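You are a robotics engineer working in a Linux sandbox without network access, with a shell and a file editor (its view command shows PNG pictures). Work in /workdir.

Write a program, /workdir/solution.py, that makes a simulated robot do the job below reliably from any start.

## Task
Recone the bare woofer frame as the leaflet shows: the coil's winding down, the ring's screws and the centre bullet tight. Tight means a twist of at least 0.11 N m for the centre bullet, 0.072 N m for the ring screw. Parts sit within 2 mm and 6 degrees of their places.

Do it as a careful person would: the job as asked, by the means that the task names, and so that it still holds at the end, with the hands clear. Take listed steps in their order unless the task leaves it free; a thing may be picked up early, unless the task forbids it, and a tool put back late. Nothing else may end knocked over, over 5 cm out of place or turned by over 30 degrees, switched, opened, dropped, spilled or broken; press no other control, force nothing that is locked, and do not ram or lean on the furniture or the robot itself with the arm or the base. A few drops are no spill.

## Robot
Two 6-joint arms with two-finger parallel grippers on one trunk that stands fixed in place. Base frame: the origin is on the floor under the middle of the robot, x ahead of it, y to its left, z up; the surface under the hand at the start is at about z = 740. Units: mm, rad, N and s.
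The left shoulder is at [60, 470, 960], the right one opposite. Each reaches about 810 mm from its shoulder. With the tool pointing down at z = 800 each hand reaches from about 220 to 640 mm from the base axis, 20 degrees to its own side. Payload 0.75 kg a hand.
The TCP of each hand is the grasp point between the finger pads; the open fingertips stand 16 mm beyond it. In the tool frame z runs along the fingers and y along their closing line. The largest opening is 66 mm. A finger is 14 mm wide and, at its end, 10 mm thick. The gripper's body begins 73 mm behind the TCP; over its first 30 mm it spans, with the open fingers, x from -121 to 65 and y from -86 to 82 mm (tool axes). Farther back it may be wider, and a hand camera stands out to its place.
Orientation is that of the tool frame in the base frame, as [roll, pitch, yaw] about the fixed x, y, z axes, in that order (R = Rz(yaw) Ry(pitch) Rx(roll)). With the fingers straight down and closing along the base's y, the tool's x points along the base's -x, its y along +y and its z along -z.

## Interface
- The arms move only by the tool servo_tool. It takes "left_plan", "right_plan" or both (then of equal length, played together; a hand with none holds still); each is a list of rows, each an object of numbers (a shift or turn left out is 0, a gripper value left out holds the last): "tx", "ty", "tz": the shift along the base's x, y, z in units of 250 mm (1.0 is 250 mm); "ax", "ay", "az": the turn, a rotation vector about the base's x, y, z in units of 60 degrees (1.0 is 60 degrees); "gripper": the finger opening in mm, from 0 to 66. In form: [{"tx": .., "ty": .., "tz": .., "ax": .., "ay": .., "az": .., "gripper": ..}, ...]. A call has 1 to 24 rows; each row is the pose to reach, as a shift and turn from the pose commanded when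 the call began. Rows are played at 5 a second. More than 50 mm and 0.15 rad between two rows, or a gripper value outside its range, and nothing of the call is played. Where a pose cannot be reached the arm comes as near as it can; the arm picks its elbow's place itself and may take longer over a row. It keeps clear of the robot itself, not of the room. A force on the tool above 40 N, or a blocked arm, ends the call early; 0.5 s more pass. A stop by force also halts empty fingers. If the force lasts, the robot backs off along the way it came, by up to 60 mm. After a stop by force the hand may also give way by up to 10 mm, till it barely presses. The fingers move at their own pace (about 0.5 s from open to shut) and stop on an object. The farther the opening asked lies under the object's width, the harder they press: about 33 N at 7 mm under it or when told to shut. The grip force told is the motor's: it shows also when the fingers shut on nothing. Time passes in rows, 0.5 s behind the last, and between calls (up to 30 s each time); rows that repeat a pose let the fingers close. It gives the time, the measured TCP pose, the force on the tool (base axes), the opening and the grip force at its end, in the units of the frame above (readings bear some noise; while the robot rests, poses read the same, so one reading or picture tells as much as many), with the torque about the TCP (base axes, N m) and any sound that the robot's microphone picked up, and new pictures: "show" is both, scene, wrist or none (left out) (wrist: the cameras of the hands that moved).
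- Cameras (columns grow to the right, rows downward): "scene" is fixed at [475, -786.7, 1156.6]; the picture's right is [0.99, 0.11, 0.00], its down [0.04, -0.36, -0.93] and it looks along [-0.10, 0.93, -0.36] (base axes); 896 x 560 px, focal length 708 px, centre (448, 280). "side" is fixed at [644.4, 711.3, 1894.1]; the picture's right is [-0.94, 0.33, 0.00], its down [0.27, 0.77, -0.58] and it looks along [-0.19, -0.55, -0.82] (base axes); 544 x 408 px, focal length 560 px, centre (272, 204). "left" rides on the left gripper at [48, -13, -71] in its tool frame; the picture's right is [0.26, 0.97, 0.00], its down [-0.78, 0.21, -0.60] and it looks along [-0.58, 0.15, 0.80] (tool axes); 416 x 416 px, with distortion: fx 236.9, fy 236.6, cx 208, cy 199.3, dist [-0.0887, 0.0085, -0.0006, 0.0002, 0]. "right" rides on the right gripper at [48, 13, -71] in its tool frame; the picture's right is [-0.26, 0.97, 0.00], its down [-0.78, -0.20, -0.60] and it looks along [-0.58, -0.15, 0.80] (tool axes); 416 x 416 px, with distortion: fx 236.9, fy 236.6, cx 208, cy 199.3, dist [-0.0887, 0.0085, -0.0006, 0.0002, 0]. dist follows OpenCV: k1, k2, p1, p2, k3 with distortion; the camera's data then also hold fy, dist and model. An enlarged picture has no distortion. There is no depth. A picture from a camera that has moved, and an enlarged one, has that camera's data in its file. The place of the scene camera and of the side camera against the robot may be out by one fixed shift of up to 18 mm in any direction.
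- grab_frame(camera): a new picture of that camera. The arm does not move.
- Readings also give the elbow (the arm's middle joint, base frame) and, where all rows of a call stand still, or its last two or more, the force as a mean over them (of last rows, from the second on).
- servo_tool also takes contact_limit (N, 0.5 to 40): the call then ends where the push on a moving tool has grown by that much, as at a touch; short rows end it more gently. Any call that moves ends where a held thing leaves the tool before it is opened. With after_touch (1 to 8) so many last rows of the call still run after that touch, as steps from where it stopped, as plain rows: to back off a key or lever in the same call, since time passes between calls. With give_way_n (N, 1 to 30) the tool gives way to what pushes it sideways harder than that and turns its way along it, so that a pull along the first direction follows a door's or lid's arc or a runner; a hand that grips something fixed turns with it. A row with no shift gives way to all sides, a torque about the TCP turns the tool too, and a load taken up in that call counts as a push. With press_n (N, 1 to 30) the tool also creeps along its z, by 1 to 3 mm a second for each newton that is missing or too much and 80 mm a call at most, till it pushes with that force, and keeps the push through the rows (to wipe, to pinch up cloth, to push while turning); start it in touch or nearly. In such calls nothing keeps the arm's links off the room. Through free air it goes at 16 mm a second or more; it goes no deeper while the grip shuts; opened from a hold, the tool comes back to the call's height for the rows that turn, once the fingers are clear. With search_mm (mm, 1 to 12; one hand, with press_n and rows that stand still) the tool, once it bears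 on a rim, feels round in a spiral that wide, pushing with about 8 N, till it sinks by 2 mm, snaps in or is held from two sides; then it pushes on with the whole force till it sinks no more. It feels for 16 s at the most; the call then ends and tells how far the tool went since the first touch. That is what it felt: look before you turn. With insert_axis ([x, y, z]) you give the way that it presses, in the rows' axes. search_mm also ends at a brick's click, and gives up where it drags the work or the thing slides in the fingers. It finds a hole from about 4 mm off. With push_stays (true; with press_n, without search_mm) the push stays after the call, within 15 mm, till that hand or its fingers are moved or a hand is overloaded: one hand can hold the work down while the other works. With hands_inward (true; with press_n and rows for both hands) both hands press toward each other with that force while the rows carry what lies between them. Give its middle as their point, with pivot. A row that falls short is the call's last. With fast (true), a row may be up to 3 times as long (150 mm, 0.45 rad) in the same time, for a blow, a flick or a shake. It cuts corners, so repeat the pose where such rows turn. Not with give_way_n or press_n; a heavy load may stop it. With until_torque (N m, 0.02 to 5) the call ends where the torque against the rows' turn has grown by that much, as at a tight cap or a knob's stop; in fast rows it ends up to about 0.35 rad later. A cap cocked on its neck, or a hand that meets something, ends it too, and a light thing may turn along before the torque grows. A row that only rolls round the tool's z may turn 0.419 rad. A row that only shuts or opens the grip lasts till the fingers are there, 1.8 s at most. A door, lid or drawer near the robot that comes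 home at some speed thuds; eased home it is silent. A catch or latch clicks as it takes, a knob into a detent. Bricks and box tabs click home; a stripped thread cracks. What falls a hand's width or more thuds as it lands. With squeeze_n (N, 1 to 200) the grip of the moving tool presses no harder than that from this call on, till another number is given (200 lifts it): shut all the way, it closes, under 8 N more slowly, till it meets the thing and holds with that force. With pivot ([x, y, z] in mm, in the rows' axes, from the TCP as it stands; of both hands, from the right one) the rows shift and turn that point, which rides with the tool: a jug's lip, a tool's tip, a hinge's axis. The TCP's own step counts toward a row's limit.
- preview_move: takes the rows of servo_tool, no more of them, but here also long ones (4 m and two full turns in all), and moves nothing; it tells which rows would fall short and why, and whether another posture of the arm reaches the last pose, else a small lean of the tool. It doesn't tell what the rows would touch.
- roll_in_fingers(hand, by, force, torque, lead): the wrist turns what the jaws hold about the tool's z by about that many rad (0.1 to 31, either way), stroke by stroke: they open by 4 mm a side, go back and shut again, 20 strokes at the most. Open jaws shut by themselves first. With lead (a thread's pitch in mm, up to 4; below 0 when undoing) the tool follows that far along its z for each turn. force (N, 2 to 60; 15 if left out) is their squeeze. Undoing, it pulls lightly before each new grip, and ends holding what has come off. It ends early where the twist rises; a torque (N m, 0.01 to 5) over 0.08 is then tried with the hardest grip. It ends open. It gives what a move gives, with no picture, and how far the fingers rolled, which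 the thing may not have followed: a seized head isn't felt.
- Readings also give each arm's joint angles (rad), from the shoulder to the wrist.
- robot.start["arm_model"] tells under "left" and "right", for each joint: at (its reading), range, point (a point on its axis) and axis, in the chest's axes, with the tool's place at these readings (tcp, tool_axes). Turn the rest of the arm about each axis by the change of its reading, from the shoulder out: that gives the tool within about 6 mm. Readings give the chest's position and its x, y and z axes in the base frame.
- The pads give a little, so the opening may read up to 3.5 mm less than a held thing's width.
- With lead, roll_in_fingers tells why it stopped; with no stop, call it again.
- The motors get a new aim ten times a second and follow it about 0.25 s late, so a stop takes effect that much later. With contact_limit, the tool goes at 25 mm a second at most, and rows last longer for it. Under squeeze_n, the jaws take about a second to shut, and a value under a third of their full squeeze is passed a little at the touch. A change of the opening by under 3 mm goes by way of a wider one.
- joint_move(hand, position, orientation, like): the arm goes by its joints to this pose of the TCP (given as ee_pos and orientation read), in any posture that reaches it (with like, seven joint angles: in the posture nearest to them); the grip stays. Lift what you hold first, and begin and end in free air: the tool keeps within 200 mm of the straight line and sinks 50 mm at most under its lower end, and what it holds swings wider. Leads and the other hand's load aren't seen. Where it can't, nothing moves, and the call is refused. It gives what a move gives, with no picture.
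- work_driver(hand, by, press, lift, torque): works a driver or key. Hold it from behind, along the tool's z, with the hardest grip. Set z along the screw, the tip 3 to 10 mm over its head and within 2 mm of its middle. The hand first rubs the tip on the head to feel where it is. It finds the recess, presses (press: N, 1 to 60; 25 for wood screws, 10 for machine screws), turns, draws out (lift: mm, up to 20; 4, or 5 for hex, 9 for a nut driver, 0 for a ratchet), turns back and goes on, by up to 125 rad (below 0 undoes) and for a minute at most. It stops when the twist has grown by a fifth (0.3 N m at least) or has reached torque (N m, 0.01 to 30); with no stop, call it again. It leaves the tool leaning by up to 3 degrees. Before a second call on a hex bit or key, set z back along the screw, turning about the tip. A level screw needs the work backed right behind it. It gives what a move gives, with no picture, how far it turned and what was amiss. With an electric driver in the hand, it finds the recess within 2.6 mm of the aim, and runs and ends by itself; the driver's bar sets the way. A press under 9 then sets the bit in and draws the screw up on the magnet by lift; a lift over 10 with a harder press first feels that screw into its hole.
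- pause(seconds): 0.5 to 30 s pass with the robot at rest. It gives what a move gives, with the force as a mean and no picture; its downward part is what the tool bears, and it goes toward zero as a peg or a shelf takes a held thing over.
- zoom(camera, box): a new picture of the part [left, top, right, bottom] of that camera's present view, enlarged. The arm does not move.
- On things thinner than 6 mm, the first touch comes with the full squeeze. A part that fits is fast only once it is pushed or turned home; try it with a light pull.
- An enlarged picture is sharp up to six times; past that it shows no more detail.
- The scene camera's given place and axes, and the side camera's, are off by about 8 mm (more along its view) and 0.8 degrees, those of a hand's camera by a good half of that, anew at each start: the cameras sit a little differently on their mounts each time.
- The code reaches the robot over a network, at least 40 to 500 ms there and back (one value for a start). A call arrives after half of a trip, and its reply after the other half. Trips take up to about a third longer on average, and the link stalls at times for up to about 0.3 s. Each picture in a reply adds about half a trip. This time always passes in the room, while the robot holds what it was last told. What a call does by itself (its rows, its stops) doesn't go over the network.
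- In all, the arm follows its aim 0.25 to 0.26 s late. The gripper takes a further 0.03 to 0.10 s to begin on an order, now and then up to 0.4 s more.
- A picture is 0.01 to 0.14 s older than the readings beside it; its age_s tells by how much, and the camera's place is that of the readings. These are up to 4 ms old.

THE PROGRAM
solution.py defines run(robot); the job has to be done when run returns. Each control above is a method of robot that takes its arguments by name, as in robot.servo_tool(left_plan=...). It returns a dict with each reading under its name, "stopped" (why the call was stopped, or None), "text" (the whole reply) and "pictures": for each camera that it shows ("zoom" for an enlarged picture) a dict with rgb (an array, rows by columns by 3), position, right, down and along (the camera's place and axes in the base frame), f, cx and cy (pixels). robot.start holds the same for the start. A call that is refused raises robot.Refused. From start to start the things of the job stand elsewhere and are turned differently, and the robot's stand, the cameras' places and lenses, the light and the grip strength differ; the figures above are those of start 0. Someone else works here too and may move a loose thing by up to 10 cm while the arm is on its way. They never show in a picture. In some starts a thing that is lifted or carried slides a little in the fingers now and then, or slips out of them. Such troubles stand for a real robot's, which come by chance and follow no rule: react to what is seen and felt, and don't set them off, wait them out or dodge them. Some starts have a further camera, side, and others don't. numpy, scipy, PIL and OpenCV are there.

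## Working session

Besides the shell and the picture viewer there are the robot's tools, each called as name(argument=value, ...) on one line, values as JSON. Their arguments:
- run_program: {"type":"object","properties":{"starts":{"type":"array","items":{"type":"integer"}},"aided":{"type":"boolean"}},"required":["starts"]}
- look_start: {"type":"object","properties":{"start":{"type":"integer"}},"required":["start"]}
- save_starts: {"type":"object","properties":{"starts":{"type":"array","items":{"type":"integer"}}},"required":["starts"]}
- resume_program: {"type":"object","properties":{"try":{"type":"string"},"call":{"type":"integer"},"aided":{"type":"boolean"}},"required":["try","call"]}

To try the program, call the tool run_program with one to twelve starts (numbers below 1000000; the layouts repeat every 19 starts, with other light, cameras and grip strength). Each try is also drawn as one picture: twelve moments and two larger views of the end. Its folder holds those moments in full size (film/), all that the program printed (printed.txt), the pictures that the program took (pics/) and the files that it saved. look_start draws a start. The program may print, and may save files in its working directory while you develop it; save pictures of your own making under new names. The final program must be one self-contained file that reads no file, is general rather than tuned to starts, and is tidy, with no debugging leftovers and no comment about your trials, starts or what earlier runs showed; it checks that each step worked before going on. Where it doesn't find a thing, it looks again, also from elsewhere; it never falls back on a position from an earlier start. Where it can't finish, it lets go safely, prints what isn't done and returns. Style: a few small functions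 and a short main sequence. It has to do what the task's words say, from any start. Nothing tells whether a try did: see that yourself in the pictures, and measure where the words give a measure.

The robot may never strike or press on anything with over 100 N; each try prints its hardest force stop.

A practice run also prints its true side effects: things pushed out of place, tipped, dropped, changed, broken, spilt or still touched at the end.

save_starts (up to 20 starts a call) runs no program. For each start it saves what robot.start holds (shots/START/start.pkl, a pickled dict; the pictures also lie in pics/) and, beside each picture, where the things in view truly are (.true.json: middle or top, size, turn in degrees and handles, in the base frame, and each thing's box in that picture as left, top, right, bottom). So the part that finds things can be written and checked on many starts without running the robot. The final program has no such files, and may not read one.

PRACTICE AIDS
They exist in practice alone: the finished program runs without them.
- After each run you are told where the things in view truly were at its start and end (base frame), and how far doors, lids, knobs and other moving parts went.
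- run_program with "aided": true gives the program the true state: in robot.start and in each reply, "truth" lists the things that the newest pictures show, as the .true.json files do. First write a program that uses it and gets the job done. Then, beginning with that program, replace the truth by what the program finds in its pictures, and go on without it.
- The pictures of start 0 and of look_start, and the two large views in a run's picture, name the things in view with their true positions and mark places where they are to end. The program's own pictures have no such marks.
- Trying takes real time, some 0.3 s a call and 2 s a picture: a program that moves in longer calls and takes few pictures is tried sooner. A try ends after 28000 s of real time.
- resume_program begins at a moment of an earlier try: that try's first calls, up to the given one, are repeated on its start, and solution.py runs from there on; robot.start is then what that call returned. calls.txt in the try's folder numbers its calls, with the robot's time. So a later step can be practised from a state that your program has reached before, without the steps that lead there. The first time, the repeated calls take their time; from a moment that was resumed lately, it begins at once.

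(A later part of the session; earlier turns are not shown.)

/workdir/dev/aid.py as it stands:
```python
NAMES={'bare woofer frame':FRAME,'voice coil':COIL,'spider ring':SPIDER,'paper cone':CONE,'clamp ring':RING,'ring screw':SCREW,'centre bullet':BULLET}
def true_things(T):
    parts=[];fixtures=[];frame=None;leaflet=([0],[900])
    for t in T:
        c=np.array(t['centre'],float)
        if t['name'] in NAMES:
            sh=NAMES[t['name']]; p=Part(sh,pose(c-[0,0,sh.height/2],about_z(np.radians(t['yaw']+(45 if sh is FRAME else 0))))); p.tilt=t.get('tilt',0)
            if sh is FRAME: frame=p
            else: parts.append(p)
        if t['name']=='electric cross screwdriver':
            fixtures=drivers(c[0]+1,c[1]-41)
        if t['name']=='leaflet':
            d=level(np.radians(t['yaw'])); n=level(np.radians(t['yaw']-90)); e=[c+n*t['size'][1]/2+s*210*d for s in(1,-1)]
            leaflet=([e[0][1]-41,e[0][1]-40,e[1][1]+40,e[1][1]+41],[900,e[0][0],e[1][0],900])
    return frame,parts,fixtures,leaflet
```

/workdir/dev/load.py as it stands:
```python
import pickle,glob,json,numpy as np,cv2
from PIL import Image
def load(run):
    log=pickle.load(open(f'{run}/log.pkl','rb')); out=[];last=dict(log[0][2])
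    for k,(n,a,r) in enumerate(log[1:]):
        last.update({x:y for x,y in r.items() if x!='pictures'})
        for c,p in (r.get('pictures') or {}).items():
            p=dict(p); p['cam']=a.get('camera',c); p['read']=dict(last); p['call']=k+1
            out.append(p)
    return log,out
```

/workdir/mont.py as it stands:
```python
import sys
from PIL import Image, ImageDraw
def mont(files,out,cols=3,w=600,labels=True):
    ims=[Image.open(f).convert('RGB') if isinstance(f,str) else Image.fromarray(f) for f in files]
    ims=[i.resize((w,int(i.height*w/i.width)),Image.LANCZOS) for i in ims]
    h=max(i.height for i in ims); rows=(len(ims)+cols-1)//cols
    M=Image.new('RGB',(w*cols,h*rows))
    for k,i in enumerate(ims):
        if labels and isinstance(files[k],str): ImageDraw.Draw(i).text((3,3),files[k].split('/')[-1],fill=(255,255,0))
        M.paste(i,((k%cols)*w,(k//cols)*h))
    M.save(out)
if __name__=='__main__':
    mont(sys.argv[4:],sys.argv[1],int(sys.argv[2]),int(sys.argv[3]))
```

```bash
cd /workdir && sed -n 254,266p runs/032_start57/out.txt; sed -n 277,288p runs/032_start57/out.txt; sed -n 341,353p runs/032_start57/out.txt; sed -n 395,404p runs/032_start57/out.txt; echo; for s in 57 60 67 68 73 59 64 65 66 69 72 75; do echo "== $s"; awk '/^> pick/{w=$0} /^> insert/{printf "\n%s: ", substr(w,index(w,"cpu")+7,14)} /approach insert/{printf "%s ", $3}' runs/032_start$s/out.txt | tr '\n' '|'; echo; done
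```

```text
      c 318 4.8 [-0.6 -0.9 16.4] 0.4 [ -8. -13.   1.] 17
      c 319 4.1 [-1.  -2.   9.8] 0.9 [ -9. -17.   3.] 19
      c 320 3.4 [-0.   0.3  6.7] 0.3 [-6. -8.  4.] 17
      c 321 3.5 [1.1 2.  4.7] 0.3 [-2. -5.  4.] 16
      c 322 4.8 [1.3 3.3 0.8] 0.5 [1. 1. 4.] 13
      c 323 1.0 [-0.1 -0.3 -3.9] 0.1 [5. 9. 3.] 3
    approach insert -3.8
      c 324 1.7 [-0.2 -0.4  4. ] 0.1 [4. 6. 3.] 5
      c 325 1.6 [-0.2 -0.3  3.8] 0.1 [-1. -2.  3.] 10
      c 326 1.4 [ 0.1 -0.2  3.9] 0.1 [-2. -3.  4.] 15
      c 327 1.3 [0.4 0.2 3.6] 0.3 [1. 1. 8.] 27
      c 328 1.0 [0.4 0.6 3.5] 0.4 [ 3.  4. 11.] 35
    approach insert 3.31
      c 337 4.3 [ 0.2  0.4 16.5] 0.4 [2. 3. 4.] 12
      c 338 4.2 [ 0.2  0.4 13.1] 0.4 [2. 3. 5.] 14
      c 339 4.4 [-0.9 -1.6  5.6] 0.5 [ -6. -10.   2.] 13
      c 340 3.0 [-0.9 -1.7  2.2] 0.7 [ -5. -11.   3.] 16
      c 341 2.4 [0.3 0.7 0.4] 0.2 [-2. -2.  4.] 14
    approach insert 0.52
      c 342 2.0 [0.6 1.1 6.7] 0.4 [1. 3. 5.] 14
      c 343 2.2 [0.9 1.  5.8] 0.3 [0. 1. 7.] 23
      c 344 1.7 [ 0.3 -0.2  3.9] 0.3 [1. 2. 5.] 15
      c 345 1.4 [ 0.4 -0.1  3.7] 0.4 [ 3.  7. 11.] 36
      c 346 1.2 [ 0.4 -0.2  3.8] 0.5 [ 3.  6. 11.] 40
    approach insert 3.73
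      c 389 4.1 [-0.1 -1.2 15.2] 0.3 [-0.  0.  5.] 17
      c 390 3.8 [ 0.  -1.2 10.5] 0.4 [-2. -1.  5.] 19
      c 391 3.5 [0.9 0.6 7.3] 0.1 [2. 3. 5.] 15
      c 392 3.7 [ 0.3 -0.6  3. ] 0.1 [2. 3. 5.] 16
      c 393 3.1 [ 0.1 -1.   1.5] 0.0 [2. 4. 5.] 14
      c 394 1.6 [ 0.  -0.8 -0.7] 0.0 [1. 2. 4.] 14
    approach insert -0.65
      c 395 2.4 [-0.  -1.4  3.4] 0.3 [-5. -9.  6.] 26
      c 396 0.9 [-0.1 -1.5  3.3] 0.3 [-3. -8.  6.] 24
      c 397 0.8 [ 0.  -1.2  3.3] 0.2 [ -5. -10.   7.] 33
      c 398 0.8 [ 0.  -1.1  3.3] 0.2 [-12. -21.   8.] 45
      c 399 0.8 [ 0.2 -1.1  3.3] 0.4 [-2. -5. 12.] 46
    approach insert 3.25
      c 443 4.3 [ 1.1 -0.5 18.3] 0.3 [2. 2. 5.] 14
      c 444 4.5 [ 0.3 -1.4 14.5] 0.3 [3. 3. 5.] 14
      c 445 4.8 [ 0.4 -1.2  8.5] 0.1 [ 0. -2.  4.] 14
      c 446 4.2 [-0.3 -0.9  3.7] 0.2 [ 0. -1.  6.] 19
      c 447 3.7 [-0.8 -0.8 -1. ] 0.4 [-3. -8.  3.] 14
    approach insert -1.02
      c 448 2.2 [-0.7 -0.6  5.6] 0.4 [ -8. -16.   4.] 22
      c 449 1.5 [0.2 1.1 4.8] 0.2 [-0. -2.  4.] 15
      c 450 2.2 [0.1 0.7 2.7] 0.2 [-1. -2.  4.] 14
    approach insert 2.59

== 57
|left coil [367: 0.56 13.99 0.27 14.33 -0.12 13.76 -0.47 0.25 |left spider [3: -0.63 0.94 |left cone [495: -2.08 0.18 |right ring [ 3: -3.8 3.31 0.52 3.73 -2.43 3.48 -0.2 3.8 -0.65 3.25 |right ring [36: -1.02 2.59 |right screw [ : -0.97 7.93 0.32 -1.08 |left screw [51: 0.24 -0.45 |right screw [ : -1.59 1.3 | right screw [: 0.56 -0.65 
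== 60
|left coil [351: -0.47 12.21 0.34 -0.75 |left spider [3: -0.67 0.13 |left cone [508: -1.8 0.14 |right ring [ 4: 0.47 3.14 |left screw [33: -1.9 -0.97 |left screw [56: 0.47 -0.71 |left screw [50: -1.43 0.17 |right screw [ : -0.58 8.43 -0.25 8.7 -1.02 7.99 -0.24 7.87 0.53 1.37 
== 67
|left coil [316: -0.23 0.44 |left spider [3: 0.03 0.71 |left cone [465: -1.22 0.77 |right ring [ 3: 0.18 3.89 0.21 4.1 0.19 3.45 0.46 3.71 0.23 4.09 0.54 3.86 |right ring [ 3: 0.51 3.34 0.36 3.84 -0.48 3.71 -0.71 3.96 0.51 3.68 -0.33 3.82 |right ring [ 3: 0.29 3.38 0.0 3.58 -0.06 3.22 |left screw [45: 0.25 -1.12 |right screw [ : -0.05 -2.36 |right screw [4: 0.4 0.04 |right screw [ : -2.56 -1.66 | left bullet [: 0.48 22.33 -1.21 -0.02 
== 68
|left coil [416: 0.07 13.75 0.42 14.6 -0.9 14.09 0.51 14.3 0.16 0.63 |left spider [2: -0.41 1.14 |left cone [430: 0.3 1.12 |right ring [ 3: -0.33 3.29 |right screw [ : -0.27 -0.52 |left screw [48: -0.11 -0.62 |left screw [44: 0.41 -0.33 
== 73
|left coil [416: 0.44 13.78 -0.5 0.15 |left spider [3: 0.54 0.43 |left cone [449: -0.11 1.49 |right ring [ 3: 0.12 3.02 |left screw [35: 0.2 -1.31 |left screw [47: -0.58 -2.33 |right screw [ : -0.54 -0.03 |right screw [ : -0.82 -1.02 |left bullet [5: 0.64 1.66 
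== 59
|left coil [503: 0.58 13.98 -1.21 0.39 |left spider [3: -0.22 0.66 |left cone [466: 0.17 0.88 |right ring [ 3: -1.97 4.77 -4.29 2.38 |left screw [47: -0.09 7.72 -0.36 -1.48 |left screw [29: 0.17 -0.73 |right screw [4: -1.22 8.73 0.86 8.57 -1.68 8.26 -0.75 -0.73 |left screw [49: -0.02 -0.47 |left bullet [5: -1.59 1.16 
== 64
|left coil [490: -0.48 0.94 |left spider [3: -0.91 -0.0 |left cone [476: -0.27 0.81 |right ring [ 3: 0.52 1.67 |left screw [29: -0.77 -0.66 |right screw [ : 0.59 -2.36 |left screw [38: -2.39 -0.84 |left screw [56: -0.14 8.67 -0.32 -1.02 |right bullet [: 0.51 1.53 
== 65
|right coil [53: 0.66 13.52 -0.24 0.52 |left spider [3: -0.64 -0.21 |left cone [518: 0.68 0.7 |right ring [ 3: -0.05 2.59 |right screw [ : -0.82 -0.82 |right screw [ : 0.2 8.06 -0.86 -0.99 |right screw [2: 0.33 -0.85 |right screw [ : 0.64 -1.19 |right bullet [: 0.07 1.36 |right bullet [: -0.41 1.73 
== 66
|left coil [327: -0.27 0.7 |left spider [3: -0.37 0.52 |left cone [478: 0.54 1.09 |right ring [ 3: -0.11 4.03 -0.05 3.26 |right ring [37: -0.69 3.01 |left screw [49: -1.97 -1.62 |left screw [60: -1.58 -0.29 |right screw [ : 0.2 -0.59 |right screw [ : -0.23 -0.64 |left bullet [5: 0.26 1.84 |right bullet [: 0.3 22.63 -1.02 4.42 -0.15 1.54 
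== 69
|right coil [51: -0.68 14.17 0.43 -0.5 |left spider [2: |left spider [3: -1.37 0.2 |left cone [447: -1.44 -2.5 |right ring [ 3: 0.13 4.64 -0.64 5.87 -1.26 5.58 0.32 5.05 -1.85 5.67 -0.82 5.21 |right ring [ 3: -1.7 3.3 |right screw [ : -0.14 -0.66 |right screw [4: -0.02 -0.54 |right screw [4: -0.63 -0.62 |right screw [ : 0.47 1.88 |left bullet [5: 0.11 0.36 | right bullet : -0.6 1.1 
== 72
|left coil [333: -1.12 0.06 |left spider [3: -2.32 0.78 |left cone [485: -1.3 0.78 |right ring [ 3: 0.55 4.15 0.22 4.82 0.1 5.18 -0.66 5.05 -2.23 4.96 -1.52 4.67 |right ring [ 3: -2.11 3.18 |left screw [50: 0.23 -0.9 |right screw [3: -3.31 -0.43 |left screw [58: -0.51 8.33 0.47 -0.88 |right screw [ : -0.02 0.18 |left bullet [4: 0.21 1.16 
== 75
|left coil [563: -2.35 0.4 |left spider [3: -0.11 -1.01 |left cone [475: -0.08 1.65 |right ring [ 4: -2.57 1.92 |left screw [31: -0.28 -2.13 |left screw [40: -1.77 -1.05 |left screw [51: 0.3 -0.89 |right screw [4: 0.62 -0.65 |left bullet [4: 0.07 1.05 
```

```bash
cd /workdir && for d in runs/030_start*; do echo "== $d"; awk '/^> pick/{w=$0} /^> insert/{f=(w~/ ring \[/)} /^> sighted/{f=0} f&&/^      c|lower/{print}' $d/out.txt | tail -7 | cut -c1-100; done | head -110; diff <(sed -n '/def insert/,/^def let_go/p' src_030/i_handling.py) <(sed -n '/def insert/,/^def let_go/p' src/i_handling.py); sed -n '/def correct/,/def hover/p' src_030/b_arm.py
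```

```text
== runs/030_start38
      c g 438 [-0.35 -0.   -1.08] 0.7 [-8.3 -8.2  2. ]
> lower 439 t 590.0 w 983 cpu 65 right
      c l 439 [-0.26  0.31  7.02] 0.4 [1.9 3.2 4.2]
      c l 440 [0.13 0.33 4.52] 0.5 [-0.6 -0.3  4.5]
      c l 441 [0.22 0.33 2.61] 0.6 [-1.   0.4  4.3]
      c l 442 [0.12 0.03 1.9 ] 0.6 [-2.9 -1.8  8.4]
< lower 1.9
== runs/030_start39
      c g 290 [-0.08 -0.79 -1.27] 0.2 [ -9.1 -16.6   2. ]
      c g 291 [-0.07 -0.29 -1.18] 0.3 [-11.2 -21.    1.1]
> lower 292 t 447.2 w 679 cpu 60 right
      c l 292 [0.34 0.41 5.54] 0.1 [-10.3 -21.2   1.2]
      c l 293 [1.05 1.1  5.01] 0.4 [-3.1 -4.4  3.6]
      c l 294 [1.15 1.3  4.71] 0.4 [3.  8.  9.3]
< lower 4.71
== runs/030_start41
      c l 277 [0.58 1.36 6.46] 0.3 [-5.  -8.9  1.7]
      c l 278 [0.47 1.26 6.26] 0.3 [3.2 5.8 5. ]
      c l 279 [0.67 0.96 4.96] 0.3 [3.5 4.4 7.2]
      c l 280 [ 0.43 -0.02  3.19] 0.4 [-10.9 -19.    4.7]
      c l 281 [0.43 0.08 3.19] 0.4 [-3.2 -7.3  9. ]
      c l 282 [0.74 0.49 3.2 ] 0.4 [-12.8 -22.1  10.1]
< lower 3.2
== runs/030_start42
      c g 370 [ 0.29  0.4  -2.04] 0.4 [-1.4 -2.2  2.1]
> lower 371 t 527.2 w 818 cpu 60 right
      c l 371 [1.69 0.06 6.77] 0.5 [2.2 3.2 4.5]
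      c l 372 [ 0.43 -0.89  4.14] 0.1 [ -8.3 -12.7   2.9]
      c l 373 [ 0.42 -0.48  2.74] 0.1 [-5.2 -6.5  4.3]
      c l 374 [0.39 0.22 2.34] 0.3 [2.2 3.4 7.7]
< lower 2.34
== runs/030_start43
> lower 295 t 443.5 w 660 cpu 55 right
      c l 295 [ 0.04 -0.69  4.04] 0.2 [-11.  -18.8   1.9]
      c l 296 [ 0.14 -0.3   3.96] 0.2 [ 1.  -1.   6.8]
      c l 297 [ 0.25 -0.2   3.96] 0.2 [-11.1 -18.3   6.8]
      c l 298 [ 0.16 -0.09  4.07] 0.3 [-10.1 -16.    7.6]
      c l 299 [0.26 0.11 4.08] 0.3 [ -8.8 -13.9  12.5]
< lower 4.08
== runs/030_start44
      c g 322 [-0.54 -0.66 -3.5 ] 0.8 [-5.2 -4.7  1.7]
      c g 323 [-0.44 -0.66 -3.6 ] 0.8 [-4.8 -5.7  1.6]
> lower 324 t 573.5 w 812 cpu 64 right
      c l 324 [-0.05 -0.25  5.3 ] 0.7 [-4.2 -4.9  4.8]
      c l 325 [0.74 0.76 3.78] 0.4 [-1.7 -0.2  5.4]
      c l 326 [0.74 0.17 1.59] 0.7 [-3.8 -5.   2.9]
< lower 1.59
== runs/030_start48
> lower 401 t 606.7 w 955 cpu 63 right
      c l 401 [ 0.23 -0.17  5.77] 0.1 [1.8 1.7 3. ]
      c l 402 [0.24 0.02 5.56] 0.2 [-2.  -4.4  3. ]
      c l 403 [-0.57 -0.16  3.09] 0.2 [-15.2 -18.9  -0.1]
      c l 404 [-0.57 -0.15  2.6 ] 0.2 [-16.9 -20.    5.9]
      c l 405 [-0.47  0.05  2.5 ] 0.3 [ -9.3 -12.6   8.1]
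< lower 2.5
== runs/030_start49
      c g 665 [-0.17 -0.33 -1.2 ] 0.1 [0.1 0.3 4.8]
> lower 666 t 1184.8 w 1687 cpu 115 left
      c l 666 [-0.46 -0.84  7.31] 0.1 [ 0.6 -3.   5.7]
      c l 667 [-0.67 -0.35  4.91] 0.3 [-5.5  6.2  5.7]
      c l 668 [-0.57 -0.35  4.91] 0.3 [-4.1  4.5  9.7]
      c l 669 [-0.47 -0.45  4.91] 0.3 [-3.4  4.9 14.3]
< lower 4.91
== runs/030_start51
      c g 498 [-0.22  0.09 -0.42] 0.1 [-2.4 -2.6  2. ]
> lower 499 t 743.8 w 1193 cpu 90 right
      c l 499 [-0.12  0.29  7.48] 0.1 [-0.3  0.   4.3]
      c l 500 [-0.13  0.7   5.68] 0.1 [2.1 1.5 4.8]
      c l 501 [-0.43 -0.09  3.68] 0.3 [-11.5 -14.2   2.5]
      c l 502 [-0.23 -0.3   1.97] 0.5 [-2.6 -3.4  6.4]
< lower 1.97
== runs/030_start52
      c g 366 [-0.22  0.22 -2.87] 0.1 [ -6.1 -10.2   0.3]
> lower 367 t 572.8 w 832 cpu 65 right
      c l 367 [-0.32  0.12  6.03] 0.1 [-2.9 -6.2  2.5]
      c l 368 [0.37 0.62 4.73] 0.2 [-2.1 -1.9  4.6]
      c l 369 [0.87 0.53 3.64] 0.3 [-4.1 -7.3  5. ]
      c l 370 [0.97 0.53 3.64] 0.3 [1.9 3.2 9.5]
< lower 3.64
== runs/030_start54
> lower 295 t 479.2 w 741 cpu 63 right
      c l 295 [ 0.29 -0.36  7.16] 0.4 [-4.2 -5.3  3.4]
      c l 296 [0.11 0.42 4.05] 0.3 [-0.4 -1.   4.3]
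      c l 297 [0.11 0.42 2.66] 0.3 [-12.7 -16.    1.3]
      c l 298 [0.21 0.52 2.56] 0.3 [ -8.7 -11.9   4.9]
      c l 299 [0.21 0.61 2.56] 0.2 [-6.4 -8.8  9.7]
< lower 2.56
== runs/030_start55
      c l 348 [0.28 0.12 8.29] 0.9 [-3.1 -7.1  2.5]
      c l 349 [0.51 0.81 7.58] 0.7 [ 0.4 -0.9  4.8]
      c l 350 [-0.38  0.52  3.78] 0.8 [3.1 4.3 4. ]
      c l 351 [-0.38  0.41  3.37] 0.8 [-1.7 -3.7  6.6]
      c l 352 [-0.16  0.91  3.37] 0.8 [-5.2 -9.   6.4]
      c l 353 [-0.05  1.19  3.35] 0.6 [ -8.1 -13.5   8.9]
< lower 3.35
10c10,11
<         travel(arm, room, lifted(arm, over(100), 0))
---
>         arm.load.sunk = 0
>         travel(arm, room, lifted(arm, over(105), 0))
13,17c14,21
<         arm.follow(arm.line(lifted(arm, over(100), 0)) + arm.line(over(shape.entry + 14, hop), 15, lifted(arm, over(100), 0)))
<         gauge_grip(arm)
<         arm.glide(over(shape.entry + 2, hop), 0.4)
<         if (-2.5 if shape is SCREW else -9) < lower(arm, over(shape.seat, hop), shape.drop) < max(shape.drop, 0) + 2.5:
<             return
---
>         high = lifted(arm, over(105), 0)
>         arm.follow(arm.line(high) + arm.line(over(shape.entry + 21, hop), 15, high))
>         aim_screw(arm, room, place) if shape is SCREW else gauge_grip(arm)
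>         arm.approach(over(shape.entry + 1, hop), push=shape.push)
>         if arm.approach(over(shape.seat, hop), till=shape.drop, push=shape.push, pace=3) < shape.proud:
>             arm.load.sunk = shape.sunk
>             if shape is not SCREW or gauge_grip(arm):
>                 return
    def correct(self, goal, sink, gain=0.5):
        """One step toward a pose, going down by sink. The elbow stays and the shoulder never turns back, for their friction."""
        miss = gap(self.tool(), goal) * [gain, gain, 0, 0.3, 0.3, 0.3] - np.r_[sink * UP, 0, 0, 0]
        travel = self.travel(miss, [0, 1, 3, 4, 5])
        step = jacobian(self.q) @ (travel if sink > 0 and travel[1] > 0 else self.travel(miss, [0, 3, 4, 5]))
        self.play([step / 2, step])

    def glide(self, goal, tolerance=0.5, tries=14):
        """Homes in on a pose from above."""
        for count in range(tries):
            miss = gap(self.tool(), goal)
            if norm(miss[:2]) < tolerance + 0.1 * max(0, count - 6) and miss[2] > -0.6:
                break
            self.correct(goal, -0.5 * miss[2] * (miss[2] < -0.6))
        return gap(self.tool(), goal)

    def hover(self, goal):
```

```bash
cd /workdir && export OMP_NUM_THREADS=1 OPENBLAS_NUM_THREADS=1; cat dev/q48.py; python3 dev/q48.py 032_start57 393 404; cat dev/lib.py; cat dev/sh2.py
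```

```text
# q48 run a b: per call tool pos, span, joints, force
exec(open('/workdir/dev/lib.py').read())
run=sys.argv[1]; log,arms,F,V,tags=session(run)
for c in range(int(sys.argv[2]),int(sys.argv[3])):
    n,k,r=log[c]
    if n in('zoom','grab_frame'): continue
    a=arms['left' if 'left_plan' in k or k.get('hand')=='left' else 'right']; a.note(r); rows=k.get(a.name+'_plan',[{}]); last=np.array([rows[-1].get(x,0) for x in('tx','ty','tz','ax','ay','az')])*ROW_UNITS
    T=a.tool(); Rz=about_z(a.q[0])
    print(c,a.name[0],len(rows),(last[:3]@Rz).round(1),'|',T[:3,3].round(1),'span',round(a.span(T)),'q',a.q.round(2),'lag',(a.lag*1000).round().astype(int)[:5],'F',(a.force@Rz).round().astype(int),a.opening,'STOP'*bool(r['stopped']))
393 r 2 [ 0.2  0.3 -3.1] | [296.4 -16.6 830.7] span 516 q [ 1.08  0.69  1.3   0.02  1.15 -0.14] lag [ 0 14  7 -3 -4] F [4 0 5] 15.3 
394 r 2 [ 0.4  0.3 -1.6] | [296.3 -16.5 828.5] span 516 q [ 1.08  0.69  1.3   0.02  1.14 -0.14] lag [ 0 14  6 -2 -4] F [3 0 4] 15.3 
395 r 2 [ 0.4  0.2 -2.4] | [296.3 -16.9 824.6] span 516 q [ 1.08  0.7   1.3   0.02  1.14 -0.14] lag [-1 26  1 -2 -4] F [-10   0   6] 15.3 
396 r 2 [ 0.7  0.4 -1. ] | [296.3 -16.9 824.5] span 516 q [ 1.08  0.7   1.3   0.02  1.14 -0.14] lag [ 3 24  1  0 -4] F [-9 -1  6] 15.3 
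397 r 2 [ 0.7  0.4 -0.9] | [296.4 -16.5 824.5] span 516 q [ 1.08  0.7   1.3   0.02  1.14 -0.14] lag [ 2 33  3 -1 -1] F [-11  -1   7] 15.3 
398 r 2 [ 0.5  0.3 -0.9] | [296.4 -16.4 824.5] span 516 q [ 1.08  0.7   1.3   0.02  1.14 -0.14] lag [ 0 45 -3 -1  3] F [-24   0   8] 15.3 
399 r 2 [ 0.4  0.3 -0.9] | [296.7 -16.2 824.4] span 516 q [ 1.08  0.7   1.3   0.02  1.13 -0.14] lag [ 2 46 11 -1 -7] F [-5  0 12] 15.3 
400 r 3 [ 9.  -0.7 26.2] | [299.5 -10.2 830.9] span 520 q [ 1.08  0.7   1.28  0.02  1.14 -0.14] lag [  0 -12 -11   2   1] F [-8  0 -4] 15.3 
401 r 2 [0. 0. 0.] | [299.7  -9.7 831.2] span 520 q [ 1.08  0.7   1.28  0.02  1.14 -0.15] lag [  0 -18  -4   1  -4] F [ 4  0 -4] 27.2 
402 r 8 [-3.8 -0.1 67.1] | [298.3 -12.5 890.1] span 531 q [ 1.08  0.63  1.2   0.02  1.31 -0.14] lag [  3 -27 -10  -2   4] F [ 0 -1 -8] 27.2 
# offline use of the library
import sys,pickle,glob,json; sys.path.insert(0,'/workdir/dev'); sys.path.insert(0,'/workdir')
for f in sorted(glob.glob('/workdir/src/[a-y]_*.py'))+['/workdir/dev/aid.py']: exec(compile(open(f).read(),f,'exec'))
from load import load
from mont import mont
np.set_printoptions(precision=2,suppress=True,linewidth=200)
SH={s.name:s for s in(FRAME,COIL,SPIDER,CONE,RING,SCREW,BULLET,HOLE)}; SH['frame+']=RINGED_FRAME
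class Fake:
    def __init__(s,log):
        s.start=dict(log[0][2]); s.start['pictures']={c:dict(p,rgb=np.zeros((416,416,3),np.uint8)) for c,p in s.start['pictures'].items()}
    def zoom(s,**k): return {'pictures':{'zoom':s.next}}
def truth(log,name): return [t for t in log[0][2]['truth'] if name in t['name']]
def draw(v,shape=None,at=None,k=2,edges=True):
    im=cv2.resize(v.rgb,None,fx=k,fy=k,interpolation=cv2.INTER_CUBIC); m=cv2.resize(np.isnan(v.colours[...,0]).astype(np.uint8),None,fx=k,fy=k)
    cv2.drawContours(im,cv2.findContours(m,0,1)[0],-1,(255,0,255),1)
    if shape is not None:
        P,_,_=shape.outline((inv(at)@v.camera())[:3,3])
        for u in v.pixels(placed(at,P)): cv2.circle(im,tuple(np.round((u+.5)*k-.5).astype(int).tolist()),1,(0,255,255),-1)
        if edges:
            for u in Edges(v,Part(shape,at),at,.5).found: cv2.circle(im,tuple(np.round((u+.5)*k-.5).astype(int).tolist()),1,(255,0,0),-1)
    return im
class Views(dict):
    def __missing__(s,c):
        p=s.P[c]; p['rgb']=cv2.imdecode(np.frombuffer(p['jpg'],np.uint8),1)[...,::-1].copy(); s.R.next=p; a=s.arms[p['cam']]; a.note(p['read']); v=View(a,[0]*4); v.call=c; v.opening=a.opening; v.read=p['read']; s[c]=v; return v
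from PIL import Image
def session(run):
    run=run if '/' in run else '/workdir/runs/'+run
    log,P=load(run); R=Fake(log); arms={n:Arm(R,n) for n in('left','right')}; err,F=pickle.load(open(run+'/cal.pkl','rb'))
    arms['left'].error,arms['right'].error=err
    V=Views(); V.R=R; V.arms=arms; V.P={p['call']:p for p in P if p['cam'] in arms and 'dist' not in p}
    try: tags=pickle.load(open(run+'/tags.pkl','rb'))
    except Exception: tags=[]
    return log,arms,F,V,tags
# sh2.py run:call[,call] ... : montage of views with their last tagged outline
exec(open('/workdir/dev/lib.py').read())
ims=[]
for item in sys.argv[1:]:
    run,calls=item.split(':'); log,arms,F,V,tags=session(run)
    for c in map(int,calls.split(',')):
        T=[t for t in tags if t[1]==c] or [('- -',c,None)]; t,_,at=T[-1]
        im=draw(V[c],SH[t.split()[1]] if at is not None else None,at,1); cv2.putText(im,f'{run[9:]} {t} {c}',(3,14),0,.5,(255,255,0)); ims.append(im)
mont(ims,'v/a.png',min(4,len(ims)),416)
```

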